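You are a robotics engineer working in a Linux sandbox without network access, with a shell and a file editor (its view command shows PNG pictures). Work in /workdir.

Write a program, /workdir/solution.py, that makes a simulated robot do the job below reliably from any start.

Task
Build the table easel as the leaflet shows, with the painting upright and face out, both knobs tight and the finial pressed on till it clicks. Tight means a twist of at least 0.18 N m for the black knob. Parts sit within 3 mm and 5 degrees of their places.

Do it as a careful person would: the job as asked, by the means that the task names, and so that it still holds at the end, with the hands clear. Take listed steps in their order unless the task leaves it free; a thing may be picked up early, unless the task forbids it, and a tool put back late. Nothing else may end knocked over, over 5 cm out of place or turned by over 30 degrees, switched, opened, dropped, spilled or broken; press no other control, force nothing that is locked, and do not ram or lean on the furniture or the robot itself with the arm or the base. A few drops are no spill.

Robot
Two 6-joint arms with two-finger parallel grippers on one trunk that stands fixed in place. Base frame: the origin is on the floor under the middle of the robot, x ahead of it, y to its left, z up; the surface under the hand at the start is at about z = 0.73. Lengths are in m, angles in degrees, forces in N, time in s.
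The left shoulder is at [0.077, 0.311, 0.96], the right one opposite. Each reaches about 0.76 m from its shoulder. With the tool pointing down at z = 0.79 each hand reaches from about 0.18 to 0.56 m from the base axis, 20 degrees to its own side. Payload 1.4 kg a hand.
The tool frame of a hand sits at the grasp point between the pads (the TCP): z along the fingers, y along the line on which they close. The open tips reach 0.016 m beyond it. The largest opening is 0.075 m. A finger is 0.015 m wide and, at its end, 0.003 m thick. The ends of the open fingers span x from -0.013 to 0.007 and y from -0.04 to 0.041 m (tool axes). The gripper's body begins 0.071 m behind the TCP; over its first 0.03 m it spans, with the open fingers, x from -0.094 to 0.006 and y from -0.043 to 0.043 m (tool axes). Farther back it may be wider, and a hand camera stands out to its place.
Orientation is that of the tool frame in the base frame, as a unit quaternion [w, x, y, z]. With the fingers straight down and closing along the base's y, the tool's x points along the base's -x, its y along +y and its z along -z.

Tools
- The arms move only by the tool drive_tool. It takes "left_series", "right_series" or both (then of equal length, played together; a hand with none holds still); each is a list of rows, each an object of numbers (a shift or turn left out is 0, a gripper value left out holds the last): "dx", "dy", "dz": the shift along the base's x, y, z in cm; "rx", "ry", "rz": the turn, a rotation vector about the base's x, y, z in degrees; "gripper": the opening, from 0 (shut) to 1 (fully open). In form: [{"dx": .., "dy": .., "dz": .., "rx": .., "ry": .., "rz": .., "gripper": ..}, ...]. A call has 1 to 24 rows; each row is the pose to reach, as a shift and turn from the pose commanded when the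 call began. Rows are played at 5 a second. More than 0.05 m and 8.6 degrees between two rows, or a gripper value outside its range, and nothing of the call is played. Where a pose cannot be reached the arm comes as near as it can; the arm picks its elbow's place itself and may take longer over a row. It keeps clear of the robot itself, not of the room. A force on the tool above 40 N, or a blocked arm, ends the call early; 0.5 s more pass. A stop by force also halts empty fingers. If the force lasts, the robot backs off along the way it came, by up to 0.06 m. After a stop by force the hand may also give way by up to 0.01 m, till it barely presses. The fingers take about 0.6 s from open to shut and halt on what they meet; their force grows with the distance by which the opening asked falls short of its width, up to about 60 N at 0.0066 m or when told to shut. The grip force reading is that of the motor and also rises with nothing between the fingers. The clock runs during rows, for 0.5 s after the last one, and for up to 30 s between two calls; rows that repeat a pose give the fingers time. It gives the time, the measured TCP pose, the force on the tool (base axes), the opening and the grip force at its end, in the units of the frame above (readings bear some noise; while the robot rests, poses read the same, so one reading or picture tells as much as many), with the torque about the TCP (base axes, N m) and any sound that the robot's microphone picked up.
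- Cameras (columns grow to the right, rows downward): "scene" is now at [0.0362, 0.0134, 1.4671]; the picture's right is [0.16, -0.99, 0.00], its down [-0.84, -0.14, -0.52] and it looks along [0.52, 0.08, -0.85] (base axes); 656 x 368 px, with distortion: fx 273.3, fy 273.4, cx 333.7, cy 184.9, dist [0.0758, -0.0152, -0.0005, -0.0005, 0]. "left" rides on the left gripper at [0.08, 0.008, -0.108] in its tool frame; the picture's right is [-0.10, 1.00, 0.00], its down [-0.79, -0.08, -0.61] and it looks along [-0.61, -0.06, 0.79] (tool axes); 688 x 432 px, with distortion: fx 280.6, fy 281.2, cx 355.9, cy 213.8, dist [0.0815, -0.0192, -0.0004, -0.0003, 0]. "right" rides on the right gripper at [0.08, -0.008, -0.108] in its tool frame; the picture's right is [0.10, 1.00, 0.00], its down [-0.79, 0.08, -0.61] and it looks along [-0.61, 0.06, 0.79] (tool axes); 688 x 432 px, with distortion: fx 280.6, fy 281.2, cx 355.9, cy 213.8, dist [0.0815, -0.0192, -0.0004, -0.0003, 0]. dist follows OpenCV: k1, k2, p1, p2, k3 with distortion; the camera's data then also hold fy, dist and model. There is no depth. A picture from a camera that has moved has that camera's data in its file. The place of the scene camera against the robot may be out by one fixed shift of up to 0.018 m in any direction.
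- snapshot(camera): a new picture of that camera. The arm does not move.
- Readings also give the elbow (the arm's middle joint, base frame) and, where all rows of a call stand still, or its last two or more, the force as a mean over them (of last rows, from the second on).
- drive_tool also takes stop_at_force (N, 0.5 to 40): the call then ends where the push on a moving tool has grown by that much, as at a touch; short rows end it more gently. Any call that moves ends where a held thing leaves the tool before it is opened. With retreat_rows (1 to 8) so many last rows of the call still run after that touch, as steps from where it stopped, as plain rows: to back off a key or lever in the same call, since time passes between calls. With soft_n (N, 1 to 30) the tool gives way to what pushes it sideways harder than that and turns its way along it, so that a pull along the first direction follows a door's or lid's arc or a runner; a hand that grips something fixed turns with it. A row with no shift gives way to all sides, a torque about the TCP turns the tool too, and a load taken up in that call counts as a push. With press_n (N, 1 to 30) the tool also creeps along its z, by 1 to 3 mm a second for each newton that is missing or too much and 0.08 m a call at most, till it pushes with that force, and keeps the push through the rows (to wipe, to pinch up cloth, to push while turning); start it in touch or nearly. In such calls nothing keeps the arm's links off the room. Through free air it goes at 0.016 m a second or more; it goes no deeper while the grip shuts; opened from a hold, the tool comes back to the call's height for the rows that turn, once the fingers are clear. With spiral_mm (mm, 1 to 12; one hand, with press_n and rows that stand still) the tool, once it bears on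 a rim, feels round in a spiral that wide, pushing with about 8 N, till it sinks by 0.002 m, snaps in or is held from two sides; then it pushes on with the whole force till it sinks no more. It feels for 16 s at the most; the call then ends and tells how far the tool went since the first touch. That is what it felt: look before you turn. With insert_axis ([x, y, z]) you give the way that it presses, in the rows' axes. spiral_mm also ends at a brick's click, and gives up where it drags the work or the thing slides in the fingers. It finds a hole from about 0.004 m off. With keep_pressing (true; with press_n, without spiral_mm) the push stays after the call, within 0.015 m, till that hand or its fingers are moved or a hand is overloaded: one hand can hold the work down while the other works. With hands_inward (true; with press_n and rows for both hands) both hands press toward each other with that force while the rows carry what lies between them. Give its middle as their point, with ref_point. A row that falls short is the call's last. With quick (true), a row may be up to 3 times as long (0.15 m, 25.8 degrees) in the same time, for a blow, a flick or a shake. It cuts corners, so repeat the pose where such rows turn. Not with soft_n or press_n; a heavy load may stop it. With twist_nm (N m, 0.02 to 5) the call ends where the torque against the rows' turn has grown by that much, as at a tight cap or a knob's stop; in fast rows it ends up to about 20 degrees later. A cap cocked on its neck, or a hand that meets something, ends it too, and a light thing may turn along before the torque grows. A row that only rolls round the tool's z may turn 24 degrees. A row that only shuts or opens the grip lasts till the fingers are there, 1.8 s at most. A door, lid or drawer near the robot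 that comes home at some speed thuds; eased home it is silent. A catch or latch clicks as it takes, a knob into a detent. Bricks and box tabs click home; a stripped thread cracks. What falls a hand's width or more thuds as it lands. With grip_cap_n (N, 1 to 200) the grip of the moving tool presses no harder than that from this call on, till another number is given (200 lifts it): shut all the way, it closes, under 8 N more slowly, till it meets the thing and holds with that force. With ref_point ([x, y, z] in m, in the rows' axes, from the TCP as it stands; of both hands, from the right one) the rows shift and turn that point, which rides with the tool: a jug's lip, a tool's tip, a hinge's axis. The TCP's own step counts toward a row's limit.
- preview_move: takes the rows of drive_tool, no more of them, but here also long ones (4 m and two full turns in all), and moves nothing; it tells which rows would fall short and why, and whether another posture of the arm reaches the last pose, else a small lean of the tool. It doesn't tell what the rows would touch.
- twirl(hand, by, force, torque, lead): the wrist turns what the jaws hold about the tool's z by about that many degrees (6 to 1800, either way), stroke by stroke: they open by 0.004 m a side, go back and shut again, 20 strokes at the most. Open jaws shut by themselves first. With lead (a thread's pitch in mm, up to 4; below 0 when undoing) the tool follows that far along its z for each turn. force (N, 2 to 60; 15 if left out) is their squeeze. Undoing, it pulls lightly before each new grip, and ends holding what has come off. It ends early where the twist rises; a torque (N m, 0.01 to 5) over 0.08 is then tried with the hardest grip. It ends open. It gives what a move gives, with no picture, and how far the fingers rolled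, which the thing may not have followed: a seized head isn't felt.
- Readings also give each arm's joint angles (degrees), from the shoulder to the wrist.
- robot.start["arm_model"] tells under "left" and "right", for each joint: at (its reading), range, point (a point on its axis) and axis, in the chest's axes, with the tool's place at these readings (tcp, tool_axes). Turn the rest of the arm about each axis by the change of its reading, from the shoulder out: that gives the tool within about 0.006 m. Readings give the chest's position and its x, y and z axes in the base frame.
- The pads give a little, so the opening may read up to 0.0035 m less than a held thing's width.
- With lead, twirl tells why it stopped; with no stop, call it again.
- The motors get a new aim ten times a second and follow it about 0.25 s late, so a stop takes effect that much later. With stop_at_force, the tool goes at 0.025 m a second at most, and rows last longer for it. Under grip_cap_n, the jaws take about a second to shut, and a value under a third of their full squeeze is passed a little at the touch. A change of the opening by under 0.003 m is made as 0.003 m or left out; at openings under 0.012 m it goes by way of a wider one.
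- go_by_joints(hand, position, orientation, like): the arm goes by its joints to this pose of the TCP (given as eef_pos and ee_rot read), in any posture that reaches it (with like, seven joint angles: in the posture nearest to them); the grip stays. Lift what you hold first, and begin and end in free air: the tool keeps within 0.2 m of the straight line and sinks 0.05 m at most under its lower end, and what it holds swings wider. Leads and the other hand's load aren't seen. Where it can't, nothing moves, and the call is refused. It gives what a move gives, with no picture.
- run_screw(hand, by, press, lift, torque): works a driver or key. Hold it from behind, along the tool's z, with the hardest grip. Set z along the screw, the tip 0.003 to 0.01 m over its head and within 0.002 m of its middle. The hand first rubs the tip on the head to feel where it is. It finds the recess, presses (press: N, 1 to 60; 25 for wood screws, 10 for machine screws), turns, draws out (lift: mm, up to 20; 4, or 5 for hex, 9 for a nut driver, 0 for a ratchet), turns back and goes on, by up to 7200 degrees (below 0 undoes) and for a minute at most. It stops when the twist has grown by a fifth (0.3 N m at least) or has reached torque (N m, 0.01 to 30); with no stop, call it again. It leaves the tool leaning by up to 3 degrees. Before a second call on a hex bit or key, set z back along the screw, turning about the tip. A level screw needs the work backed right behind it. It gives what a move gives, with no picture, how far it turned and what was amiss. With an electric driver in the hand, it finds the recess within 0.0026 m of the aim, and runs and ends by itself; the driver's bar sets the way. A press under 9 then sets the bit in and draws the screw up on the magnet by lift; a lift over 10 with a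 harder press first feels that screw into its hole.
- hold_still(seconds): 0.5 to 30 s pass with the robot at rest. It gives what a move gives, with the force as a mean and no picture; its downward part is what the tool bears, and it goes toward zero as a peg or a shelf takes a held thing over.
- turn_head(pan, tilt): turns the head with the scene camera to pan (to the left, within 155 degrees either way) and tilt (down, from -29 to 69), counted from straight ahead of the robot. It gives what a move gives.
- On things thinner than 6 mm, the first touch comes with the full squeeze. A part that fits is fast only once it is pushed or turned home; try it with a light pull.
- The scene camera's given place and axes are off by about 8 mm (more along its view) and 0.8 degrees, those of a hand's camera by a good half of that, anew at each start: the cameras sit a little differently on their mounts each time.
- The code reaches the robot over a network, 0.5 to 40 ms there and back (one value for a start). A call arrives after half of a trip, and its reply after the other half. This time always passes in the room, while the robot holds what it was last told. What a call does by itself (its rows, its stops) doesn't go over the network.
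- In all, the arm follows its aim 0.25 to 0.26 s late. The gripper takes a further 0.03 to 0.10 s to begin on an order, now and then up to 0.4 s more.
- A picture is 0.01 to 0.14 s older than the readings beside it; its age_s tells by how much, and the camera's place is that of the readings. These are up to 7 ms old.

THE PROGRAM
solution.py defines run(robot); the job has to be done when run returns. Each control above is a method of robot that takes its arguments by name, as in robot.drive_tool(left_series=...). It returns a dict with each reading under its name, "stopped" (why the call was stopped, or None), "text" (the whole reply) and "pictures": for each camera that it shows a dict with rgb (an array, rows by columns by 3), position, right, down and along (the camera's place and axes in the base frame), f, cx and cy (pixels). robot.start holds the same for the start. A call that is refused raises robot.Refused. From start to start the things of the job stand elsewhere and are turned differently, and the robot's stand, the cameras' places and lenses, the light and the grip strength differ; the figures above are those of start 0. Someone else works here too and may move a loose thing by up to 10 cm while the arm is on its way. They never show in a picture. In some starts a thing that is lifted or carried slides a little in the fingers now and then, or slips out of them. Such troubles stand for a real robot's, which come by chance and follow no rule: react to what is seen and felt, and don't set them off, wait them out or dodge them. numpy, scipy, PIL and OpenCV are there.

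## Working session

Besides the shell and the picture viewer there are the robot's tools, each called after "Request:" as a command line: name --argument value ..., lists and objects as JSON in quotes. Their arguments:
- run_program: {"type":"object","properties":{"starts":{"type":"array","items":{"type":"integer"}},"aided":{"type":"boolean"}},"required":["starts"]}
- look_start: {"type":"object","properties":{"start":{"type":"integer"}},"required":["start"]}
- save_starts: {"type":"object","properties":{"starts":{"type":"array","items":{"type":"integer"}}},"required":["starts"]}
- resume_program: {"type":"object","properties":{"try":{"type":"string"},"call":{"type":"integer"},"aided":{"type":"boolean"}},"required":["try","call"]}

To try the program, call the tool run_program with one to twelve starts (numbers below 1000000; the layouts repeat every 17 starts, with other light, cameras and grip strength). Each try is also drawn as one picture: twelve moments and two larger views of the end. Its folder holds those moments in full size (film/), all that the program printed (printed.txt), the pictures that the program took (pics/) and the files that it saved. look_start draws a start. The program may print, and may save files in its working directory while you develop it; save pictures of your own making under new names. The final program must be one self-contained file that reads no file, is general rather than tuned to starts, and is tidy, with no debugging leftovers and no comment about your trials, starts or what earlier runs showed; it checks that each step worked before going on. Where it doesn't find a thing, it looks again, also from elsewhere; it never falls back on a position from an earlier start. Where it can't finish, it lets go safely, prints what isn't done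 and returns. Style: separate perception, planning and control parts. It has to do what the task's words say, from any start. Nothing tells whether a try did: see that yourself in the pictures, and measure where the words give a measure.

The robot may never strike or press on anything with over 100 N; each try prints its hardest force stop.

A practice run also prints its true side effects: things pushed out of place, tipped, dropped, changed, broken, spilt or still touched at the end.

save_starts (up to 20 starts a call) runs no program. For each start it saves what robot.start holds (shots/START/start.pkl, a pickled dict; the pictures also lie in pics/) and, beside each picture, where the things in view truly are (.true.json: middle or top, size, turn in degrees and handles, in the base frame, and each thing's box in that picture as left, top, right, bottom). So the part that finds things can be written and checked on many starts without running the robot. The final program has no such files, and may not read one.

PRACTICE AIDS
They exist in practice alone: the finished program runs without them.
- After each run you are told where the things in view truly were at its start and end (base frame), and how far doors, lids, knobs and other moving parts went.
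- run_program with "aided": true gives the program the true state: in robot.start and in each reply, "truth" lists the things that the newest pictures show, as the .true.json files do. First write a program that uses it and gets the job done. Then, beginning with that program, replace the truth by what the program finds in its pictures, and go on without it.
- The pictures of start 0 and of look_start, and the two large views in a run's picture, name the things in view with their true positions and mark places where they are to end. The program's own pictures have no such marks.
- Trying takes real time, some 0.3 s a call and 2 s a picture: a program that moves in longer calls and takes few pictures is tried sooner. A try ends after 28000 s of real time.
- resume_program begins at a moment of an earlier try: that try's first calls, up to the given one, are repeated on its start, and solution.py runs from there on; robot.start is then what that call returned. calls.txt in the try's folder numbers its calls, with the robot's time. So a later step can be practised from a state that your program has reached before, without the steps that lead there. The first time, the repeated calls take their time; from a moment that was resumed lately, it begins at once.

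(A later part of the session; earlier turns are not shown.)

```bash
cd /workdir/runs; sed -n 585,632p 038_start84/log.txt | cut -c1-200; echo ......; sed -n 838,890p 038_start84/log.txt | cut -c1-200
```

```text
1005.3   seen height -2.3 off [[-0.1, 0.0, 0.8]] rot [ 0.6  0.1 -0.2] sd 0.61 F [14.7, 1.1, -0.9] base [440.  33.] -168
1005.3   outlook 0.61 -> 0.59
1005.3 LOOK AT left peg True False [-0.23 -0.49  2.27]
1005.3 STEP left peg
1005.3   head #540 23.0 [0.84]
1005.3   outlook 1.96 -> 0.85
1005.3   outlook 1.96 -> 1.96
1005.3   on its way [0.   0.   0.   0.   0.   0.   0.   0.   0.48]
1005.3   on its way [0. 0. 0. 0. 0. 0. 0. 0. 0.]
1005.3 LOOK AT left peg False False [-0.06 -0.48  2.34]
1011.3   look right #545 10 bad: [] [('peg', 0.76, '[-0.4 0.2 0.5|0.4 -0.0 0.0]')]
1014.4   look right #547 9 bad: [] [('peg', 0.75, '[0.3 0.3 -0.7|0.2 0.1 -0.1]')]
1016.4   look right #549 9 bad: [] [('peg', 0.81, '[-0.2 -0.6 -0.1|0.2 0.0 0.0]')]
1018.8   look right #551 9 bad: [] [('peg', 0.72, '[-0.3 0.2 0.3|0.3 0.0 0.0]'), ('upright', 0.61, '[-0.4 0.4 -0.1|0.1 0.0 0.0]')]
1018.8   seen height -2.2 off [[0.4, 0.0, 1.0]] rot [ 1.3  0.  -1. ] sd 0.72 F [-0.5, -0.7, -5.9] base [440.  33.] -168
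1018.8   outlook 0.72 -> 0.72
1018.8   nudged: rest 2.8 -> 2.8, advance -5.6 -> -0.2, pushed 0.0
1020.9   look right #553 9 bad: [] [('peg', 0.77, '[0.4 0.4 0.1|0.3 0.0 -0.1]'), ('upright', 0.65, '[0.4 0.1 -0.3|0.0 -0.1 0.0]')]
1020.9   seen height -1.9 off [[0.5, 0.0, 1.0]] rot [ 1.6  0.  -1.1] sd 0.76 F [0.0, -0.3, -6.2] base [440.  33.] -168
1020.9   outlook 0.76 -> 0.75
1020.9   nudged: rest 2.8 -> 2.5, advance -0.2 -> 0.1, pushed 0.3
1023.0   look right #555 9 bad: [] [('peg', 0.78, '[0.0 -0.0 1.2|0.2 -0.0 -0.0]'), ('upright', 0.66, '[0.1 0.0 0.1|-0.0 -0.0 0.1]')]
1023.0   seen height -1.9 off [[0.5, 0.0, 1.1]] rot [ 1.8  0.  -1.2] sd 0.80 F [-0.4, -0.1, -3.6] base [440.  33.] -168
1023.0   outlook 0.80 -> 0.80
1023.0   nudged: rest 2.5 -> 2.5, advance 0.1 -> 1.3, pushed 1.0
1025.1   look right #557 9 bad: [] [('peg', 0.75, '[0.1 -0.4 0.2|0.1 -0.0 0.1]'), ('upright', 0.66, '[0.1 0.1 0.4|0.0 0.1 0.0]')]
1025.1   seen height -2.0 off [[0.5, 0.0, 1.1]] rot [ 1.9  0.  -1.2] sd 0.83 F [6.9, 1.0, -5.4] base [440.  33.] -168
1025.1   outlook 0.83 -> 0.83
1025.1   nudged: rest 2.5 -> 2.7, advance 1.3 -> 1.3, pushed 0.0
1027.2   look right #559 9 bad: [] [('peg', 0.78, '[0.2 -0.0 0.1|0.1 -0.1 -0.0]'), ('upright', 0.67, '[0.2 -0.1 -0.0|-0.0 -0.0 0.1]')]
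1027.2   seen height -2.0 off [[0.5, 0.0, 1.2]] rot [ 2.   0.  -1.2] sd 0.87 F [4.2, 1.1, -5.5] base [440.  33.] -168
1027.2   outlook 0.87 -> 0.87
1027.2   nudged: rest 2.7 -> 2.7, advance 1.3 -> 1.4, pushed 0.2
1029.4   look right #561 8 bad: [] [('peg', 0.76, '[0.1 0.2 -0.1|0.2 -0.0 -0.0]'), ('upright', 0.65, '[0.1 -0.3 -0.2|-0.0 -0.0 0.0]')]
1029.4   seen height -2.0 off [[0.5, 0.0, 1.2]] rot [ 2.2  0.  -1.3] sd 0.90 F [5.6, 1.3, -6.4] base [440.  33.] -168
1029.4   outlook 0.90 -> 0.90
1029.4   nudged: rest 2.7 -> 2.6, advance 1.4 -> 1.4, pushed 0.2
1031.9   look right #563 8 bad: [] [('peg', 0.8, '[-0.1 -0.1 0.2|-0.0 0.0 0.0]'), ('upright', 0.64, '[-0.0 -0.2 0.1|-0.0 -0.0 0.0]')]
1031.9   seen height -1.9 off [[0.5, 0.0, 1.2]] rot [ 2.2  0.  -1.3] sd 0.93 F [3.5, -0.8, -5.7] base [440.  33.] -168
1031.9   outlook 0.93 -> 0.93
1031.9   nudged: rest 2.6 -> 2.5, advance 1.4 -> 1.6, pushed 0.5
1034.2   look right #565 8 bad: [] [('peg', 0.8, '[-0.0 0.0 -0.2|0.1 0.0 0.0]'), ('upright', 0.65, '[-0.0 -0.2 -0.0|0.0 0.0 0.0]')]
1034.2   seen height -1.7 off [[0.5, 0.0, 1.2]] rot [ 2.2  0.  -1.4] sd 0.97 F [1.6, -1.5, -2.8] base [440.  33.] -168
1034.2   outlook 0.97 -> 0.97
1034.2   nudged: rest 2.5 -> 2.4, advance 1.6 -> 1.5, pushed 0.2
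1038.0 SETBACK the left peg does not slide
1038.0 STEP left peg
1038.0   head #567 23.0 [0.84]
......
1484.8   seen height -6.8 off [[-0.1, 0.0, 1.1]] rot [ 2.5  0.1 -0.9] sd 0.43 F [-0.1, 1.2, 2.6] base [441.  33.] -168
1484.8 LOOK AT left peg True False [-0.59  0.21  6.83]
1484.8 STEP left peg
1484.8   head #746 23.0 [0.83]
1484.8   outlook 1.92 -> 0.74
1487.7   look right #748 9 bad: [] [('peg', 0.8, '[0.6 0.2 -0.5|-0.2 -0.1 0.0]'), ('upright', 0.7, '[0.5 -0.4 0.1|0.0 0.0 0.1]')]
1487.7   seen height -6.8 off [[-0.1, 0.0, 0.7]] rot [ 2.2  0.1 -0.9] sd 0.65 F [-0.9, 1.4, 3.5] base [441.  33.] -168
1487.7   outlook 0.65 -> 0.49
1494.3   look right #751 9 bad: ['peg'] [('peg', 0.8, '[4.6 0.2 1.3|0.0 0.3 -0.2]'), ('upright', 0.82, '[4.7 0.9 -0.2|0.0 -0.2 -0.2]')]
1494.3   seen height -7.1 off [[0.0, 0.0, 0.7]] rot [ 2.3  0.1 -1.1] sd 0.35 F [0.7, 1.7, 3.6] base [437.  32.] -168
1494.3 LOOK AT left peg True False [-0.57  0.52  7.08]
1501.5   look right #754 8 bad: [] [('peg', 0.78, '[-1.6 0.1 1.1|0.0 0.3 0.0]')]
1504.8   look right #756 6 bad: [] [('peg', 0.73, '[-0.2 0.7 0.1|0.1 0.0 -0.0]')]
1506.8   look right #758 6 bad: [] [('peg', 0.7, '[-0.5 -0.6 -0.2|-0.0 -0.0 0.1]')]
1509.7   look right #760 6 bad: [] [('peg', 0.59, '[-0.6 -0.2 -0.0|0.0 -0.1 0.1]'), ('upright', 0.82, '[-0.6 -0.2 0.1|0.0 0.0 0.1]')]
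1509.7   seen height -2.6 off [[-0.1, 0.0, 0.6]] rot [ 2.3  0.1 -1.2] sd 0.92 F [-1.9, -1.8, -5.6] base [438.  32.] -168
1509.7   outlook 0.92 -> 0.55
1513.6   look left #762 10 bad: [] [('peg', 0.69, '[-3.2 -0.2 3.2|0.0 0.5 0.2]'), ('upright', 0.62, '[-3.2 0.2 0.3|0.0 0.2 -0.1]')]
1513.6   seen height -5.7 off [[-0.1, 0.0, 0.6]] rot [ 2.3  0.1 -1.5] sd 0.47 F [-2.4, -2.0, -6.2] base [439.  32.] -168
1513.6   outlook 0.47 -> 0.44
1513.6   nudged: rest 7.5 -> 6.3, advance -4.7 -> 3.1, pushed 4.5
1516.1   look left #764 10 bad: [] [('peg', 0.64, '[-0.4 0.4 1.5|0.0 -0.1 -0.0]'), ('upright', 0.72, '[-0.3 -0.5 -0.5|-0.0 -0.1 0.1]')]
1516.1   seen height -5.3 off [[-0.2, 0.0, 0.7]] rot [ 2.3  0.1 -1.5] sd 0.58 F [-2.9, -3.5, -2.4] base [439.  32.] -168
1516.1   outlook 0.58 -> 0.54
1516.1   nudged: rest 6.3 -> 5.9, advance 3.1 -> 4.8, pushed 2.4
1518.6   look left #766 10 bad: [] [('peg', 0.74, '[-0.2 0.2 0.1|0.0 -0.0 -0.0]'), ('upright', 0.72, '[-0.2 -0.3 -0.2|0.0 -0.0 0.0]')]
1518.6   seen height -5.4 off [[-0.1, 0.0, 0.6]] rot [ 2.3  0.1 -1.6] sd 0.61 F [-4.9, -2.8, -2.1] base [439.  33.] -168
1518.6   outlook 0.61 -> 0.57
1518.6   nudged: rest 5.9 -> 6.0, advance 4.8 -> 4.9, pushed 0.3
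1521.1   look left #768 10 bad: [] [('peg', 0.68, '[-0.1 0.1 -0.4|0.1 -0.0 -0.0]'), ('upright', 0.73, '[-0.1 -0.3 -0.1|0.0 -0.0 0.0]')]
1521.1   seen height -4.5 off [[-0.1, 0.0, 0.7]] rot [ 2.4  0.1 -1.6] sd 0.66 F [-5.2, -4.4, 0.4] base [440.  33.] -168
1521.1   outlook 0.66 -> 0.62
1521.1   nudged: rest 6.0 -> 5.0, advance 4.9 -> 4.6, pushed 0.9
1523.6   look left #770 10 bad: [] [('peg', 0.67, '[-0.1 0.0 0.1|0.2 -0.2 -0.0]'), ('upright', 0.69, '[-0.1 -0.1 -0.1|0.0 -0.0 0.0]')]
1523.6   seen height -4.5 off [[-0.2, 0.0, 0.8]] rot [ 2.6  0.1 -1.5] sd 0.70 F [-4.1, -2.4, -4.2] base [440.  33.] -168
1523.6   outlook 0.70 -> 0.66
1523.6   nudged: rest 5.0 -> 5.1, advance 4.6 -> 4.8, pushed 0.2
1526.1   look left #772 10 bad: [] [('peg', 0.67, '[-0.0 0.0 0.1|0.1 -0.1 -0.0]'), ('upright', 0.65, '[-0.0 -0.0 -0.1|0.0 -0.0 0.0]')]
1526.1   seen height -4.4 off [[-0.3, 0.0, 0.9]] rot [ 2.7  0.1 -1.3] sd 0.72 F [-2.3, -2.6, -5.6] base [440.  33.] -168
1526.1   outlook 0.72 -> 0.68
1526.1   nudged: rest 5.1 -> 5.0, advance 4.8 -> 4.9, pushed 0.2
1528.6   look left #774 10 bad: [] [('peg', 0.7, '[0.2 0.0 0.5|-0.1 -0.0 -0.0]'), ('upright', 0.66, '[0.2 0.1 -0.0|-0.0 -0.0 0.1]')]
1528.6   seen height -3.6 off [[-0.3, 0.0, 0.8]] rot [ 2.6  0.1 -1.4] sd 0.77 F [-2.6, -1.9, -5.3] base [439.  33.] -168
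1528.6   outlook 0.77 -> 0.72
1528.6   nudged: rest 5.0 -> 4.2, advance 4.9 -> 5.4, pushed 1.1
1531.1   look left #776 10 bad: [] [('peg', 0.73, '[0.1 0.1 0.3|-0.0 0.0 0.0]'), ('upright', 0.69, '[0.1 0.0 -0.0|-0.0 0.0 -0.0]')]
1531.1   seen height -3.6 off [[-0.3, 0.0, 0.8]] rot [ 2.6  0.1 -1.4] sd 0.78 F [-0.1, -2.2, -5.1] base [439.  33.] -168
1531.1   outlook 0.78 -> 0.74
1531.1   nudged: rest 4.2 -> 4.2, advance 5.4 -> 5.7, pushed 0.3
1534.6 SETBACK the left peg does not slide
1534.6 STEP left peg
1534.6   head #778 23.0 [0.84]
1534.6   outlook 2.03 -> 0.90
```

```bash
cd /workdir/runs; for s in 84 85 86 87; do echo == $s; grep -n "LOOK AT\|STEP" 038_start$s/log.txt | grep -A0 "LOOK AT" | cut -c1-100; done; cd ../dev; grep -n "def best_nudge" -A32 src/j_routes.py; grep -n "FINGERTIP\b" src/*.py | head -3;  grep -n "peg" src/c1_parts.py src/c3_steps.py
```

```text
== 84
330: 537.0 LOOK AT left peg True False [0.18 0.44 0.26]
341: 550.6 LOOK AT right peg True True [-0.14  0.51 -0.22]
--
434: 741.3 LOOK AT painting True False [-2.1   1.62 -0.58]
--
587:1005.3 LOOK AT left peg True False [-0.23 -0.49  2.27]
--
594:1005.3 LOOK AT left peg False False [-0.06 -0.48  2.34]
--
639:1053.2 LOOK AT left peg True False [-0.37 -0.32  3.35]
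--
691:1107.0 LOOK AT right peg True False [-0.2  -0.08  0.34]
--
839:1484.8 LOOK AT left peg True False [-0.59  0.21  6.83]
--
848:1494.3 LOOK AT left peg True False [-0.57  0.52  7.08]
--
894:1534.6 LOOK AT left peg False False [-0.81  0.43  2.63]
--
955:1605.1 LOOK AT right peg True False [0.66 0.19 1.62]
--
1089:1951.7 LOOK AT left peg True False [0.09 0.54 3.39]
--
1100:1964.9 LOOK AT left peg True False [-0.17  0.56  3.31]
1153:2017.4 LOOK AT right peg True False [0.11 0.88 1.74]
--
1164:2032.9 LOOK AT right peg True False [0.12 0.9  1.25]
--
1249:2198.9 LOOK AT left peg True False [0.31 0.38 0.33]
1256:2207.5 LOOK AT right peg True False [0.14 0.74 2.02]
--
1264:2212.9 LOOK AT right peg True True [0.09 0.77 1.99]
1289:2257.4 LOOK AT painting True True [-0.63  0.18 -0.72]
== 85
335: 542.5 LOOK AT right peg True True [  0.12   1.41 -18.34]
354: 572.3 LOOK AT left peg True True [ 0.27  0.4  -0.43]
363: 579.1 LOOK AT right peg True True [-0.38  0.69 -0.05]
--
568: 933.3 LOOK AT left peg True False [0.09 0.38 0.38]
577: 944.4 LOOK AT right peg True False [-0.57  0.54  1.01]
--
744:1335.5 LOOK AT left peg True False [ 0.41 -0.05  0.86]
753:1350.3 LOOK AT right peg True False [-0.16  0.07  0.57]
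--
907:1743.3 LOOK AT left peg True False [ 0.5  -0.01  1.72]
--
916:1760.6 LOOK AT left peg True False [0.21 0.08 1.41]
927:1776.1 LOOK AT right peg True False [-0.03 -0.02  1.64]
--
998:1878.1 LOOK AT left peg True False [0.17 0.17 1.82]
--
1005:1878.1 LOOK AT left peg False False [0.15 0.17 1.83]
1058:1924.7 LOOK AT right peg True False [-0.05  0.24  1.45]
1065:1938.0 LOOK AT painting True False [ 0.2   2.29 -0.01]
== 86
335: 618.0 LOOK AT left peg True True [ 1.07 -0.61  0.31]
341: 621.7 LOOK AT right peg True True [ 0.42  0.64 -0.82]
--
657:1153.7 LOOK AT left peg True False [-0.59  0.3   0.88]
668:1164.3 LOOK AT right peg True False [-0.19  1.7   5.74]
--
675:1164.3 LOOK AT right peg False False [-0.19  1.66  5.62]
--
859:1575.6 LOOK AT left peg True False [-0.24  0.28  1.3 ]
870:1587.9 LOOK AT right peg True False [ 0.55 -0.42  4.63]
--
881:1604.0 LOOK AT right peg True False [ 0.25 -0.26 -0.22]
--
1025:1978.9 LOOK AT left peg True False [ 0.49 -0.09  2.32]
--
1036:1991.2 LOOK AT left peg True False [ 0.28 -0.21  1.96]
1074:2023.2 LOOK AT right peg True False [ 0.19 -0.18  1.72]
--
1081:2023.2 LOOK AT right peg False False [ 0.18 -0.2   1.72]
--
1144:2112.5 LOOK AT left peg True False [0.29 0.57 1.9 ]
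--
1155:2120.9 LOOK AT left peg True True [-0.04  0.7   0.45]
1165:2130.2 LOOK AT right peg True False [-0.13  0.02 -0.8 ]
1180:2158.2 LOOK AT painting True True [0.28 1.3  0.44]
== 87
353: 615.1 LOOK AT left peg True False [0.14 0.04 0.42]
362: 628.3 LOOK AT right peg True False [-0.1   0.67 -4.52]
--
368: 628.3 LOOK AT right peg False True [ 0.31 -0.01 -4.4 ]
--
643:1169.7 LOOK AT left peg True False [-0.12  0.41  1.84]
--
657:1187.7 LOOK AT left peg True False [-0.35  0.42  2.68]
698:1232.6 LOOK AT right peg True False [ 0.14 -0.68  6.31]
--
708:1240.1 LOOK AT right peg False False [ 0.37 -0.39  6.15]
--
861:1621.0 LOOK AT left peg True False [-0.19 -0.11  4.25]
--
870:1627.8 LOOK AT left peg True False [-0.15 -0.04  3.79]
913:1664.3 LOOK AT right peg True False [ 0.19 -0.12  2.94]
--
920:1664.3 LOOK AT right peg False False [ 0.18 -0.12  2.98]
--
1061:2044.8 LOOK AT left peg True False [-0.12  0.25  3.01]
--
1067:2044.8 LOOK AT left peg False True [-0.01 -0.08  2.85]
--
1115:2090.8 LOOK AT right peg True False [0.56 0.35 0.46]
--
1180:2188.1 LOOK AT left peg True False [0.21 0.07 2.07]
--
1189:2199.1 LOOK AT left peg True False [ 0.37 -0.3   1.77]
--
1244:2245.8 LOOK AT right peg True False [0.37 0.23 0.8 ]
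1251:2260.7 LOOK AT painting True False [-0.76 -0.04 -0.14]
383:    def best_nudge(self, thing, way, count=6000):
384-        """The hand whose shut fingertips can best push a part by a shift in its own axes, and the tool's pose there at the touch."""
385-        toward, end = unit(way), min(np.multiply(thing.kind.ends, MM), key=way.dot)
386-        tools = frame(toward + unit(self.random.normal(size=(count, 3))), self.random.normal(size=(count, 3)))
387-        ahead = toward @ tools[:, :3, :3]
388-        inner = (TIP_CORNER - 1.5 * MM) * np.tanh(ahead / (0.15, 0.15, 0.001))
389-        leading = inner + ahead * np.sum(np.abs(ahead) * TIP_CORNER - ahead * inner, 1, keepdims=True)
390-        tools[:, :3, 3] = end - transform_each(tools, leading)
391-        own_gap = Space([(thing.shape, shift(*3 * MM * toward))]).clearance(place_balls(tools, hand_balls(0.0)), table=False)
392-        tools, space, routes = tools[own_gap > 2 * MM], self.space(without=thing), []
393-        stations = np.stack([thing.pose @ shift(*offset) @ tools for offset in (-RUN_UP * toward, way / 2, way + 2 * MM * toward)], 1)
394-        stations = np.concatenate([stations[:, :1] @ shift(z=-BACK_OFF * t) for t in (1, 0.5)] + [stations], 1)
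395-        for hand in self.world.hands.values():
396-            room = joint_room(hand.rough_joints(stations)).min(1)
397-            live = np.flatnonzero(room > 4 * DEG)[:600]
398-            gap = space.clearance(arm_balls(hand.frames_for(stations[live]), hand_balls(0.0)), 0.015).min(1)
399-            cost = room_cost(room[live]) + gap_cost(gap / 2) - 0.5 * tools[live, :3, 2] @ toward + self.dislike(hand, thing.pose @ tools[live])
400-            routes += [Route(cost[k], hand, None, "nudge", tools[live[k]]) for k in np.flatnonzero(gap > 1.5 * MM)]
401-        if not routes:
402-            raise OutOfReach(thing)
403-        return cheapest(routes).hand, cheapest(routes).pose
404-
405-    def easiest(self, things, goal):
406-        """That one of some like parts which is the easiest to get to the goal, and its route."""
407-        routes = {thing: self.route(thing, goal) for thing in things}
408-        best = cheapest(routes.values())
409-        if best is None:
410-            raise Missing(things[0], "seems to be out of reach")
411-        return next(thing for thing in things if routes[thing] is best), best
src/j_routes.py:12:FINGERTIP, TIP_CORNER = shift(z=15 * MM), np.array([6, 2.75, 16.2]) * MM
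src/j_routes.py:300:        tools = frame(slant - Z, self.random.normal(size=(count, 3)), points) @ inverse(FINGERTIP)
src/j_routes.py:336:            tips, costs = (pushes @ FINGERTIP)[..., :3, 3], self.dislike(hand, pushes[:, 0]) + 2 * pushes[:, 0, 2, 2]
src/c1_parts.py:100:def make_peg():
src/c1_parts.py:103:    return Kind("peg", shape, rests=[turn_x(90 * DEG)],
src/c1_parts.py:176:    """The fittings board, with the pegs' cradles at -y and the painting's blocks at +x."""
src/c1_parts.py:186:    make_base(), make_bar("upright", 22, 219, 5.8, 250), make_bar("mast", 26, 241, 8, 252), make_peg(), make_ledge(),
src/c1_parts.py:189:SEATS = {"peg": [at_mm(x, -100, 19) @ turn_x(90 * DEG) for x in (-100, -50)],
src/c1_parts.py:191:HOW_MANY = {name: 2 if name in ("upright", "peg", "collar", "knob") else 1 for name in KINDS}
src/c3_steps.py:32:        add(f"{side} peg", at_mm(x, 0, 22) @ turn_x(-90 * DEG), [upright], 32, [(0, 0, 24)], -Y)
```

```bash
cd /workdir/runs; n=$(grep -n "SETBACK the left collar" 038_start86/log.txt | head -1 | cut -d: -f1); s=$(head -$n 038_start86/log.txt | grep -n "STEP left collar" | tail -1 | cut -d: -f1); sed -n "${s},$((n+40))p" 038_start86/log.txt | grep -v "outlook\|look left\|look right" | cut -c1-135 | head -90
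```

```text
 942.6 STEP left collar
 942.6   head #504 5.0 [0.]
 942.6  route collar 2.6 right goal [ 4.  1. 16.] [-0.48 -0.13 -0.87] [ 0.26 -0.97 -0.  ] [0.349, -0.011, 0.98]
 959.3   reach [-2.6 -1.4 0.5|0.1 -0.2 -0.1]
 962.9   reach [1.2 -0.7 -0.4|0.3 -0.1 -0.0]
 963.9   grip 0.0187 0.02 51.8
 966.0  route collar 0.4 right goal [ 5.  1. 15.] [-0.48 -0.13 -0.87] [ 0.26 -0.97 -0.  ] [0.349, -0.011, 0.98]
 966.0 CHECKPOINT 517 holding left collar
 972.5   move to 29.0: height 28.6 off [[-0.3, 0.2, -0.0]] rot [ 0.2 -0.1 -0.3] sd 1.34 F [6.6, 5.0, 5.3] base [283.  33.] -180
 972.5   seen height 28.8 off [[-0.2, -0.3, 0.0]] rot [ 0.3 -0.1 -0.2] sd 0.95 F [6.6, 5.0, 5.3] base [283.  33.] -180
 976.4   seen height 28.9 off [[0.4, -0.7, 0.0]] rot [ 0.1 -0.  -0.1] sd 0.33 F [7.2, 4.9, 3.6] base [283.  33.] -180
 978.3   move to 23.0: height 22.9 off [[0.2, 0.0, 0.0]] rot [-0.  -0.   0.1] sd 0.48 F [5.7, 3.6, 4.4] base [283.  33.] -180
 980.2   move to 10.0: height 16.2 off [[-2.9, -2.3, 0.0]] rot [-0.8  0.6 -0.2] sd 0.60 F [1.1, -1.3, 7.4] base [283.  33.] -180
 980.2   seen height 18.1 off [[0.8, 0.0, 0.0]] rot [-2.1  2.  -0.3] sd 2.20 F [1.1, -1.3, 7.4] base [283.  33.] -179
 984.5   seen height 17.5 off [[-0.8, 1.2, 0.0]] rot [-2.2  1.7 -0.1] sd 0.53 F [2.0, -1.0, 7.2] base [283.  33.] -179
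 986.6   move to 29.0: height 28.3 off [[-0.9, 0.9, -0.0]] rot [ 0.   0.1 -0.1] sd 0.79 F [-5.9, -6.5, -6.5] base [283.  33.] -179
 988.4   move to 23.0: height 23.1 off [[-0.5, 0.1, -0.0]] rot [-0.1  0.1  0.1] sd 0.81 F [3.6, 0.5, 5.1] base [283.  33.] -179
 990.3   move to 10.0: height 16.9 off [[-3.1, -3.9, -0.1]] rot [-0.9  0.8 -0.2] sd 0.85 F [4.4, -0.7, 10.0] base [283.  33.] -179
 990.3   seen height 16.4 off [[-2.4, -2.2, -0.0]] rot [ 0.9  0.1 -0.1] sd 0.73 F [4.4, -0.7, 10.0] base [284.  34.] -179
 994.5   seen height 17.6 off [[-2.9, -2.9, -0.1]] rot [-0.3  0.4 -0.7] sd 0.91 F [4.8, -1.7, 10.1] base [284.  34.] -179
1000.8   seen height 17.7 off [[-3.0, -3.2, -0.1]] rot [-0.3  0.4 -0.6] sd 0.38 F [3.5, -0.3, 8.8] base [284.  34.] -179
1003.0   move to 29.0: height 27.7 off [[1.4, -0.8, 0.0]] rot [-0.2  0.1 -0.1] sd 0.62 F [-1.5, 1.2, -5.7] base [284.  34.] -179
1004.7   move to 23.0: height 22.5 off [[-0.8, 1.5, 0.0]] rot [-0.   0.   0.2] sd 0.68 F [-0.8, 0.3, 2.9] base [284.  34.] -179
1006.6   move to 10.0: height 17.0 off [[-4.3, -3.4, -0.1]] rot [-1.   0.9 -0.1] sd 0.76 F [3.8, -2.4, 9.3] base [284.  34.] -179
1006.6   seen height 17.3 off [[-3.4, -1.6, -0.0]] rot [-0.   0.1 -0.6] sd 0.43 F [3.8, -2.4, 9.3] base [284.  34.] -178
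1008.9   move to 29.0: height 28.8 off [[0.6, -0.5, 0.0]] rot [-0.  -0.1  0.1] sd 0.66 F [-1.1, 1.8, -4.8] base [284.  34.] -178
1010.7   move to 23.0: height 22.9 off [[0.0, -0.2, -0.0]] rot [-0.1 -0.1 -0. ] sd 0.70 F [4.3, 0.6, 4.1] base [284.  34.] -178
1012.6   move to 10.0: height 18.2 off [[-2.8, -4.8, -0.1]] rot [-1.   0.8 -0.1] sd 0.77 F [4.4, -1.1, 9.2] base [284.  34.] -178
1012.6   seen height 17.6 off [[-2.8, -4.5, -0.1]] rot [-1.1  0.7 -0. ] sd 0.44 F [4.4, -1.1, 9.2] base [284.  34.] -178
1014.9   move to 29.0: height 29.4 off [[-0.1, -1.4, -0.0]] rot [-0.1  0.1  0.2] sd 0.67 F [-3.5, -0.4, -3.9] base [284.  34.] -178
1016.6   move to 23.0: height 22.9 off [[0.6, 0.9, 0.0]] rot [-0.  -0.1  0. ] sd 0.71 F [6.3, 4.7, 2.7] base [284.  34.] -178
1018.5   move to 10.0: height 16.5 off [[-2.4, -2.7, -0.0]] rot [-0.9  0.6  0.1] sd 0.77 F [2.3, -0.9, 7.0] base [284.  34.] -178
1018.5   seen height 17.5 off [[-2.4, -3.3, -0.1]] rot [-0.7  0.4  0.5] sd 0.42 F [2.3, -0.9, 7.0] base [284.  33.] -178
1020.9   move to 29.0: height 28.2 off [[1.2, 1.6, 0.0]] rot [-0.  -0.2  0. ] sd 0.65 F [-1.2, 1.1, -5.0] base [284.  33.] -178
1022.6   move to 23.0: height 21.4 off [[0.1, -0.1, 0.0]] rot [ 0.1  0.  -0.2] sd 0.72 F [0.0, -2.0, 2.5] base [284.  33.] -178
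1024.5   move to 10.0: height 18.7 off [[-3.3, -4.7, -0.1]] rot [-1.   0.8  0.3] sd 0.77 F [2.4, 0.3, 7.9] base [284.  33.] -178
1024.5   seen height 17.6 off [[-3.4, -4.3, -0.1]] rot [-1.   0.7  0.5] sd 0.42 F [2.4, 0.3, 7.9] base [284.  34.] -178
1026.8   move to 29.0: height 29.8 off [[-0.4, -0.6, -0.0]] rot [ 0.  -0.1  0. ] sd 0.68 F [-4.9, -2.2, -6.0] base [284.  34.] -178
1028.5   move to 23.0: height 23.8 off [[0.4, -0.8, -0.0]] rot [0.1 0.  0.1] sd 0.73 F [8.8, 3.7, 3.4] base [284.  34.] -178
1030.5   move to 10.0: height 16.8 off [[-2.0, -3.9, -0.1]] rot [-0.9  1.   0.1] sd 0.79 F [6.0, 1.1, 6.0] base [284.  34.] -178
1030.5   seen height 17.5 off [[-2.4, -4.3, -0.1]] rot [-0.7  0.8  0.5] sd 0.41 F [6.0, 1.1, 6.0] base [284.  33.] -179
1032.8   move to 29.0: height 28.8 off [[1.3, -0.4, 0.0]] rot [-0.   0.1  0.1] sd 0.65 F [-1.6, 1.6, -5.8] base [284.  33.] -179
1034.5   move to 23.0: height 23.5 off [[0.2, 0.2, 0.0]] rot [-0.2  0.2  0.1] sd 0.70 F [-0.8, 1.8, 4.3] base [284.  33.] -179
1036.4   move to 10.0: height 17.9 off [[-1.9, -1.1, -0.0]] rot [-0.6  0.7  0.1] sd 0.75 F [0.4, -2.2, 6.5] base [284.  33.] -179
1036.4   seen height 17.5 off [[-1.8, -1.8, -0.0]] rot [-0.4  0.5  0.5] sd 0.41 F [0.4, -2.2, 6.5] base [284.  33.] -179
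1038.7   move to 29.0: height 28.4 off [[-0.5, 1.6, 0.0]] rot [-0.1  0.   0.1] sd 0.65 F [-0.7, 0.0, -5.5] base [284.  33.] -179
1040.5   move to 23.0: height 21.2 off [[-0.3, -0.2, -0.0]] rot [ 0.3 -0.2 -0.3] sd 0.71 F [0.5, -1.2, 3.1] base [284.  33.] -179
1042.4   move to 10.0: height 16.8 off [[-4.4, -3.7, -0.1]] rot [-0.7  0.8 -0. ] sd 0.77 F [5.1, 2.6, 8.4] base [284.  33.] -179
1042.4   seen height 17.4 off [[-4.2, -3.2, -0.1]] rot [-0.4  0.6  0.2] sd 0.41 F [5.1, 2.6, 8.4] base [284.  33.] -179
1044.7   move to 29.0: height 32.6 off [[0.3, -2.2, -0.0]] rot [-0.5 -0.1  0.3] sd 0.67 F [-1.9, 1.6, -5.3] base [284.  33.] -179
1046.6   move to 23.0: height 22.8 off [[1.3, 0.6, 0.0]] rot [ 0.1 -0.3  0.1] sd 0.72 F [8.3, 3.5, 4.0] base [284.  33.] -179
1048.5   move to 10.0: height 16.8 off [[-2.3, -3.4, -0.1]] rot [-1.   0.7  0.1] sd 0.78 F [4.4, 0.0, 8.1] base [284.  33.] -179
1048.5   seen height 17.4 off [[-2.3, -2.8, -0.1]] rot [-0.7  0.6  0. ] sd 0.42 F [4.4, 0.0, 8.1] base [284.  34.] -179
1050.8   move to 29.0: height 27.6 off [[0.4, 1.2, 0.0]] rot [0.1 0.1 0.1] sd 0.66 F [-1.1, 2.7, -5.6] base [284.  34.] -179
1052.6 SETBACK the left collar does not go in
1052.6 STEP left collar
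1052.6   head #579 26.0 [0.85]
1052.6  route collar 0.6 right goal [ 2.  4. 14.] [-0.29 -0.46 -0.84] [ 0.86 -0.52 -0.01] [0.351, -0.009, 0.98]
1052.6 CHECKPOINT 579 holding left collar
1058.4   move to 29.0: height 29.2 off [[0.2, -1.4, -0.0]] rot [-0.1 -0.1  0. ] sd 1.06 F [5.8, 8.4, 5.3] base [284.  34.] -179
1058.4   seen height 28.1 off [[-4.8, -6.1, -0.0]] rot [ 0.9  0.7 -0.3] sd 1.25 F [5.8, 8.4, 5.3] base [284.  33.] -179
1064.7   seen height 28.2 off [[-5.1, -6.1, -0.0]] rot [ 0.9  1.1 -0.1] sd 0.44 F [6.1, 7.7, 4.0] base [284.  33.] -179
1066.6   move to 23.0: height 22.7 off [[0.9, -0.6, 0.0]] rot [-0.1 -0.3  0. ] sd 0.66 F [4.9, 6.6, 3.9] base [284.  33.] -179
1068.6   move to 10.0: height 9.1 off [[0.0, 0.1, 0.0]] rot [-0.3 -0.2 -0.1] sd 0.74 F [2.5, 1.5, 3.7] base [284.  33.] -179
1068.6   seen height 9.9 off [[-0.3, -0.2, -0.0]] rot [-0.4 -1.  -0. ] sd 0.67 F [2.5, 1.5, 3.7] base [284.  33.] -179
1070.5   move to -2.0: height 0.4 off [[-0.0, 0.1, 0.0]] rot [-0.2  0.1 -0.1] sd 0.79 F [6.8, 5.2, 4.7] base [284.  33.] -179
1070.5   seen height 0.1 off [[0.5, 0.2, 0.0]] rot [-0.1  0.1 -0.2] sd 0.40 F [6.8, 5.2, 4.7] base [284.  33.] -179
1074.1   placed [1.3 2.3 0.7|-0.0 -0.2 -0.9] [ 0.77  0.95 -0.04]
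1074.1 CHECKPOINT 595 left collar
1074.1 STEP right collar
1074.1   head #596 25.0 [0.89]
1074.1  route collar 2.5 right goal [ 0. -0. 16.] [-0.  0. -1.] [-0.71 -0.71 -0.  ] [0.219, -0.013, 0.98]
1089.8   reach [1.5 1.5 0.8|-0.3 0.4 -0.1]
1093.4   reach [-0.5 -0.6 -0.8|-0.1 -0.0 0.1]
1094.4   grip 0.0175 0.02 51.8
1096.5  route collar 0.5 right goal [-0.  0. 17.] [-0.02  0.01 -1.  ] [-0.71 -0.71  0.  ] [0.219, -0.013, 0.98]
1096.5 CHECKPOINT 609 holding right collar
1103.2   move to 29.0: height 29.3 off [[0.1, -0.1, 0.0]] rot [-0.   0.2 -0.2] sd 3.41 F [5.7, 5.4, 4.0] base [284.  33.] -179
1103.2   seen height 29.3 off [[-0.5, -0.9, -0.0]] rot [0.  0.6 0.1] sd 0.95 F [5.7, 5.4, 4.0] base [284.  33.] -179
1107.3   seen height 29.7 off [[-1.2, -0.7, -0.0]] rot [0.2 0.9 0.2] sd 1.46 F [5.8, 4.5, 3.7] base [284.  33.] -179
```

```bash
cd /workdir/runs; awk '$1>=955 && $1<=1000 || $1>=1048 && $1<=1066' 038_start86/log.txt | grep "look \|head" | cut -c1-230; cat ../dev/lk.py | head -30
```

```text
 955.5   look right #510 8 bad: [] [('collar', 0.92, '[-0.5 0.4 0.0|0.0 0.2 -0.0]')]
 966.0   look right #517 8 bad: [] [('collar', 0.89, '[-0.1 -0.1 -0.0|-0.1 0.2 0.0]')]
 972.5   look right #520 6 bad: [] [('collar', 0.85, '[-0.1 -0.0 -0.0|0.3 -0.1 -0.0]'), ('upright', 0.78, '[-0.2 0.9 -0.3|0.1 0.0 -0.0]')]
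 972.5   outlook 0.95 -> 0.38
 976.4   look left #522 6 bad: [] [('collar', 0.94, '[-0.3 -0.1 0.3|-0.2 0.2 0.1]'), ('upright', 0.77, '[-0.6 -0.3 0.1|-0.0 0.0 0.0]')]
 980.2   look right #525 6 bad: [] [('collar', 0.83, '[-0.1 -0.1 -0.1|0.3 -0.1 -0.0]'), ('upright', 0.7, '[-0.9 -1.5 0.1|-0.1 0.0 0.3]')]
 980.2   look left #526 6 bad: [] [('collar', 0.9, '[-0.5 -0.3 1.5|-1.4 0.8 -0.0]'), ('upright', 0.79, '[-0.2 0.0 -0.6|0.4 -0.8 -0.2]')]
 980.2   outlook 2.20 -> 0.62
 984.5   look left #528 5 bad: [] [('collar', 0.86, '[-1.0 0.0 0.6|0.4 -0.0 0.2]'), ('upright', 0.73, '[-1.2 -0.1 1.2|0.3 0.4 -0.0]')]
 990.3   look right #532 6 bad: [] [('collar', 0.84, '[0.4 0.5 -1.0|1.7 -0.9 0.2]'), ('upright', 0.86, '[0.5 -1.5 -0.6|-0.1 -0.2 0.1]')]
 990.3   outlook 0.73 -> 0.46
 994.5   look left #534 8 bad: ['base'] [('collar', 0.9, '[-1.1 -0.9 1.4|-1.0 0.1 -0.5]'), ('upright', 0.77, '[-0.4 0.2 0.4|0.2 -0.1 0.1]')]
 994.5   outlook 0.90 -> 0.48
1048.5   look right #575 6 bad: [] [('collar', 0.87, '[-0.1 -0.0 -0.0|0.3 -0.1 0.1]'), ('upright', 0.79, '[0.3 -0.3 -0.4|0.0 -0.1 0.2]')]
1048.5   look left #576 10 bad: [] [('collar', 0.87, '[0.2 0.3 0.2|0.0 -0.0 0.0]'), ('upright', 0.83, '[0.0 0.1 0.0|0.0 0.0 -0.1]')]
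1052.6   head #579 26.0 [0.85]
1058.4   look right #582 7 bad: [] [('collar', 0.9, '[0.3 0.1 -0.0|-0.0 -0.2 -0.2]'), ('upright', 0.74, '[1.5 2.4 -0.6|-0.6 0.0 -0.0]')]
1058.4   look left #583 10 bad: [] [('collar', 0.77, '[-2.0 0.2 -0.5|0.4 1.3 -0.1]'), ('upright', 0.87, '[0.5 0.1 1.1|0.0 0.3 0.2]')]
1058.4   outlook 1.25 -> 0.54
1064.7   look left #585 5 bad: [] [('collar', 0.87, '[0.7 0.6 0.2|0.2 0.5 0.0]'), ('upright', 0.81, '[0.7 1.1 0.3|0.1 0.0 -0.3]')]
from tools import *
import sys
def looks(run):
    tr=pickle.load(open(f'/workdir/runs/{run}/trace.pkl','rb'));return {t[4]:t for t in tr if t[0]=='look'}
def files(run):
    fs=[f for f in sorted(glob.glob(f'/workdir/runs/{run}/pics/*.png'),key=lambda f:int(f.split('/')[-1].split('_')[0])) if not f.split('/')[-1].startswith('000')]
    ns=[int(l.split()[0]) for l in open(f'/workdir/runs/{run}/calls.txt') if 'snapshot' in l]
    return dict(zip(ns[::-1],fs[::-1]))
def load_picture(f):
    d=json.load(open(f[:-4]+'.json'));d['rgb']=cv2.imread(f)[:,:,::-1].copy();return Picture(d)
def view_of(run,L,n):
    t=L[n];w=load(World(),t[2]);h=w.hands[t[1]];f=files(run)[n];assert t[1] in f
    return View(w,load_picture(f),h.camera),[w.things[i] for i in t[3]]
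if __name__=='__main__':
    run=sys.argv[1];L=looks(run);ims=[];ns=list(map(int,sys.argv[2:]))
    for n in ns:
        v,wanted=view_of(run,L,n);w=v.world
        near=[t for t in w.things if t.known and np.linalg.norm(t.middle-v.pose[:3,3])<0.4+t.shape.radius]
        f=v.check(near);ims.append(draw(v,near,marks=f))
    sheet(ims,'/tmp/lk.png',2,1.0,ns)
```

```bash
cd /workdir/dev; python lk.py 038_start86 520 522 575 576 582 583 && echo ok; cat crop.py
```

```text
ok
"""crop.py RUN n...: crops round the first wanted thing, plain and with its edges"""
from lk import *
run=sys.argv[1];L=looks(run);ims=[];ns=list(map(int,sys.argv[2:]))
for n in ns:
    v,wanted=view_of(run,L,n);w=v.world;t=wanted[0]
    f=v.check([t for t in w.things if t.known and np.linalg.norm(t.middle-v.pose[:3,3])<0.4+t.shape.radius])
    c=apply(inverse(v.pose),t.middle);p=v.picture.project(c[None])[0];r=max(20,1.8*t.shape.radius/c[2]*280);k=110/r
    im=cv2.warpAffine(v.picture.rgb[:,:,::-1].copy(),np.array([[k,0,110-k*p[0]],[0,k,110-k*p[1]]]),(220,220),flags=cv2.INTER_CUBIC);im=np.clip(255*(im/255.)**0.7,0,255).astype(np.uint8)
    im2=im.copy()
    for q in v.render([t],2.0)[0].pixel: cv2.circle(im2,tuple(((q-p)*k+110).astype(int)),1,(0,255,0) if f.get(t) else (0,0,255),-1)
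    ims.append(np.vstack([im,im2]))
sheet(ims,'/tmp/lk.png',6,1.0,ns)
```

View /tmp/lk.png

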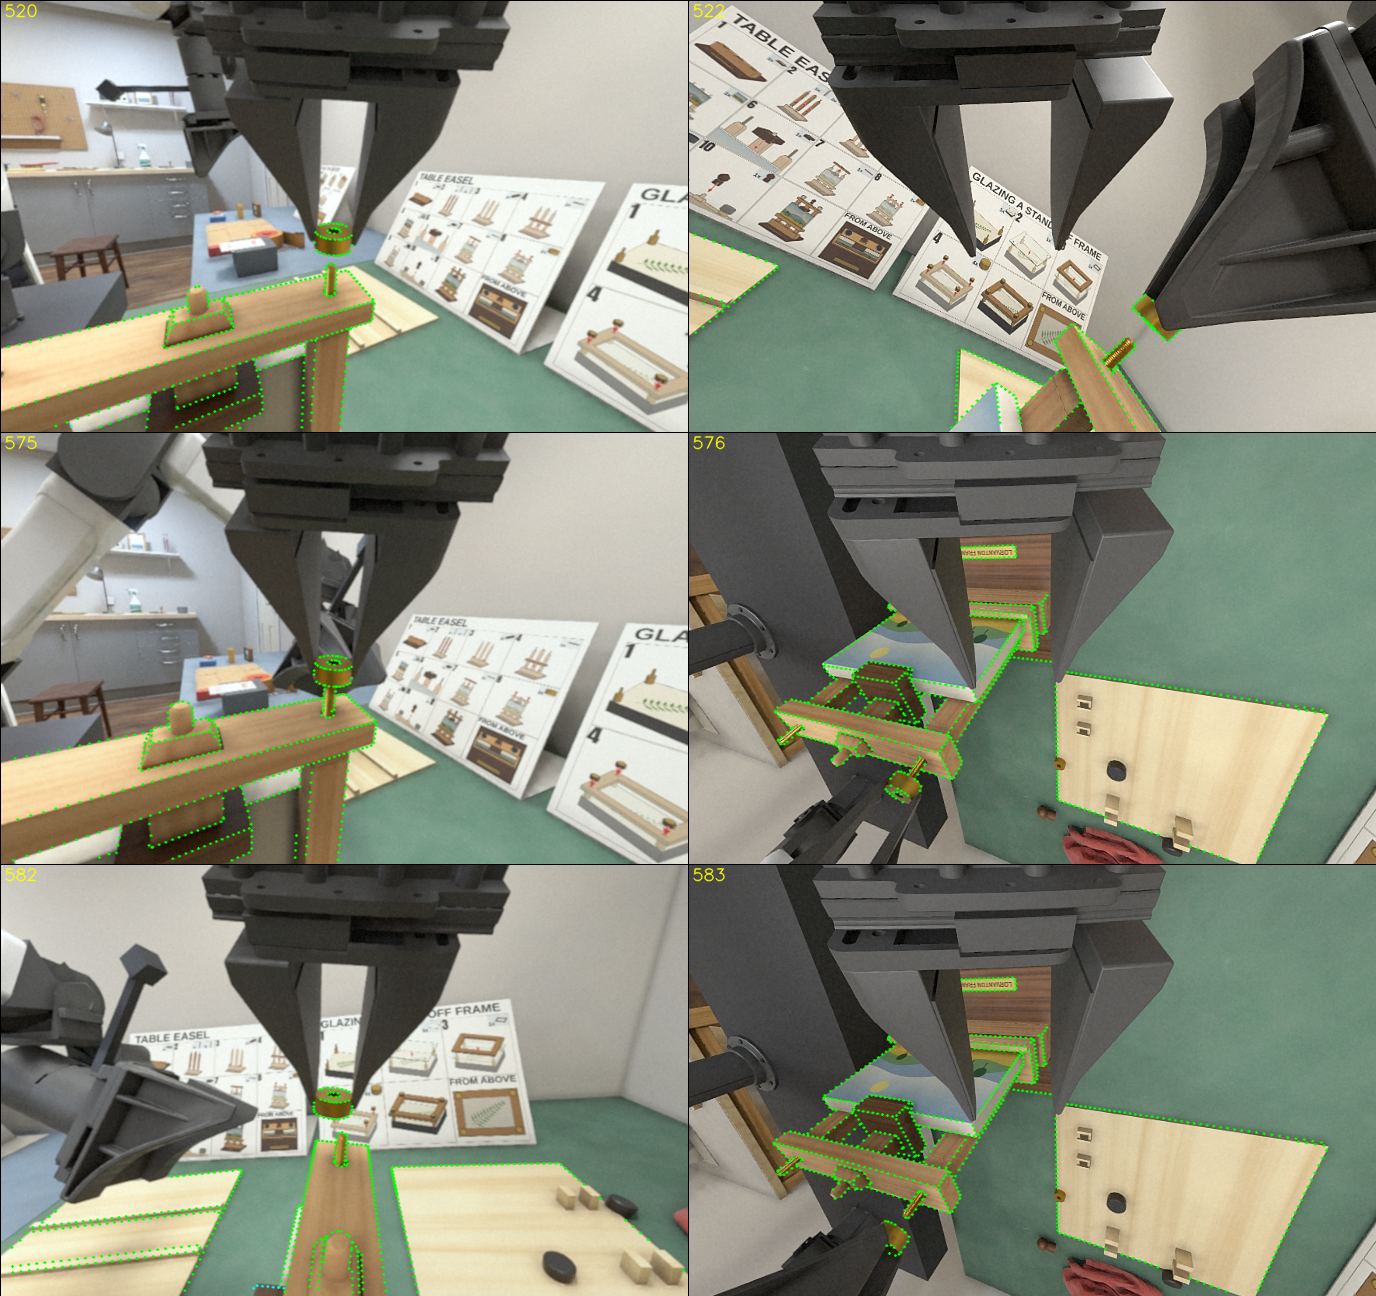

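```bash
cd /workdir/runs; cat > /tmp/taps.py <<'E'
import glob,re,collections
res=collections.defaultdict(list)
for f in sorted(glob.glob('/workdir/runs/0[23]*_start*/log.txt')):
    if int(f.split('/')[-2][:3])<24: continue
    step=None;hov=None;n=0;state=0
    for l in open(f):
        m=re.search(r'CHECKPOINT \d+ holding (.*)',l)
        if m or 'STEP' in l:
            if step and n: res[step.split()[-1]].append(n)
            step=m[1] if m else None;n=0;hov=None
        m=re.search(r'move to ([\d.-]+):',l)
        if m and step:
            h=float(m[1])
            if hov is None: hov=h-6
            elif abs(h-hov)<0.01: n+=1
for k,v in res.items(): print(k,len(v),sorted(collections.Counter(v).items()))
E
python /tmp/taps.py; cd ../dev; grep -n "def shake" -A10 src/l1_skills.py; grep -n "def arm_moved" -A32 src/f1_world.py
```

```text
mast 30 [(1, 22), (2, 3), (3, 4), (4, 1)]
upright 59 [(1, 38), (2, 12), (3, 6), (4, 3)]
peg 60 [(1, 50), (2, 6), (3, 4)]
ledge 22 [(1, 22)]
painting 22 [(1, 22)]
holder 21 [(1, 21)]
rail 26 [(1, 14), (2, 4), (3, 2), (10, 6)]
collar 42 [(1, 35), (2, 2), (3, 2), (4, 1), (10, 2)]
knob 44 [(1, 31), (2, 9), (3, 3), (6, 1)]
finial 15 [(1, 14), (2, 1)]
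43:    def shake(self, hand, shift_mm=0.3, turn_deg=0.5):
44-        """What a hand holds may have shifted a little in its fingers."""
45-        thing = self.world.held_by(hand)
46-        if thing:
47-            self.world.loosen(thing, thing.slipping(shift_mm, turn_deg))
48-
49-    def close_on(self, hand, thing, tool, width):
50-        """Grips a part that lies between the fingers, which centre it and square it up."""
51-        off = step_between(hand.pose, thing.pose @ tool) * (1, 0, 1, 0, 1, 0)
52-        self.rig.grip(hand, max(0.0, width - thing.kind.squeeze))
53-        note("  grip", hand.opening, width, self.rig.reply[hand.name + "_finger_force"])  # DEV
256:    def arm_moved(self, hand, q, came_from):
257-        """Takes in new joint readings; what was known of the last term fades with the way gone."""
258-        if hand.q is not None:
259-            way = np.abs(q - hand.q)
260-            kept = np.exp(-0.15 * np.minimum(way / DEG, 1) - np.linalg.norm(way) / (40 * DEG))
261-            rest = np.arange(hand.slot.stop - 6, hand.slot.stop)
262-            hand.local = np.r_[hand.local[:4], hand.local[4:] * kept]
263-            self.cov[rest, :] *= kept[:, None]
264-            self.cov[:, rest] *= kept
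265-            self.cov[rest, rest] += (1 - kept ** 2) * Hand.DOUBT[4] ** 2
266-        hand.q, hand.came_from = q, came_from
267-
268-
```

```bash
cd /workdir/runs; grep -c "does not go in" 0[23]*_start*/log.txt | grep -v ":0"; grep "does not go in" 02[4-9]*/log.txt 03*/log.txt | cut -c1-100; for s in 84 85 86 87; do grep SETBACK 038_start$s/log.txt | grep -v slide; done; sed -n 318,336p 038_start85/log.txt | cut -c1-170
```

```text
027_start20/log.txt:1
031_start28/log.txt:7
038_start86/log.txt:1
027_start20/log.txt: 911.0 SETBACK the left collar does not go in
031_start28/log.txt:1872.8 SETBACK the rail does not go in
031_start28/log.txt:1938.4 SETBACK the rail does not go in
031_start28/log.txt:2003.8 SETBACK the rail does not go in
031_start28/log.txt:2069.6 SETBACK the rail does not go in
031_start28/log.txt:2135.2 SETBACK the rail does not go in
031_start28/log.txt:2201.0 SETBACK the rail does not go in
031_start28/log.txt:2266.5 SETBACK the rail does not go in
038_start86/log.txt:1052.6 SETBACK the left collar does not go in
2060.8 SETBACK the finial had to be pushed within reach
 456.0 SETBACK the peg is not where it was
1052.6 SETBACK the left collar does not go in
1030.0 SETBACK the collar is not where it was
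 527.9   move to 0.6: height 4.5 off [[1.3, 0.0, 1.0], [1.4, 0.0, 1.4]] rot [-0.6 -1.   0.2] sd 2.27 F [-6.6, 3.9, 3.7] base [441.  59.] -167
 527.9   look right #278 4 bad: ['peg'] [('peg', 0.0, '[0.0 -0.0 0.0|0.0 -0.0 0.0]'), ('upright', 0.81, '[0.1 0.4 0.1|0.0 -0.0 0.2]')]
 527.9   seen height 4.9 off [[1.3, 0.0, 0.9], [1.2, 0.0, 1.4]] rot [-0.6 -1.  -0.1] sd 2.70 F [-6.6, 3.9, 3.7] base [441.  59.] -167
 527.9   outlook 2.70 -> 0.83
 530.4   move to 6.9: height 7.1 off [[1.8, 0.0, 1.1], [1.7, 0.0, 1.1]] rot [ 0.  -0.2 -0.2] sd 2.72 F [7.0, -1.8, -3.7] base [441.  59.] -167
 534.5   look left #282 4 bad: [] [('peg', 0.6, '[1.3 0.8 -0.3|0.1 -0.1 0.0]')]
 534.5   look right #283 4 bad: ['peg'] [('peg', 0.0, '[0.1 -0.1 0.2|-0.0 0.0 0.0]')]
 534.5   outlook 1.56 -> 0.82
 534.5   placed [0.1 0.6 -6.9|-0.3 -0.1 -0.7] [ 0.5   0.69 -7.11]
 534.5   outlook 2.45 -> 0.97
 534.5   outlook 2.45 -> 1.22
 539.2   look left #285 8 bad: [] [('peg', 0.91, '[0.8 0.5 -11.2|0.1 -0.6 -0.2]'), ('upright', 0.93, '[1.1 0.1 -0.0|-0.2 -0.1 0.1]')]
 539.2   seen height 18.6 off [[0.2, -0.0, -1.1]] rot [ 0.3 -0.6  0.1] sd 0.97 F [5.2, 5.6, -3.2] base [441.  59.] -167
 539.2   outlook 0.98 -> 0.76
 542.5   look left #287 7 bad: [] [('peg', 0.88, '[-0.5 0.1 0.5|0.3 0.2 0.2]'), ('upright', 0.92, '[-0.7 0.4 0.3|0.2 0.3 -0.1]')]
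 542.5   seen height 18.3 off [[0.1, -0.0, -1.4]] rot [ 0.5 -0.6 -0. ] sd 0.66 F [5.4, 4.9, -3.0] base [441.  59.] -167
 542.5   outlook 0.67 -> 0.62
 542.5 LOOK AT right peg True True [  0.12   1.41 -18.34]
 546.6   look left #290 7 bad: [] [('peg', 0.77, '[-0.2 0.4 0.4|0.1 -0.2 -0.2]')]
```

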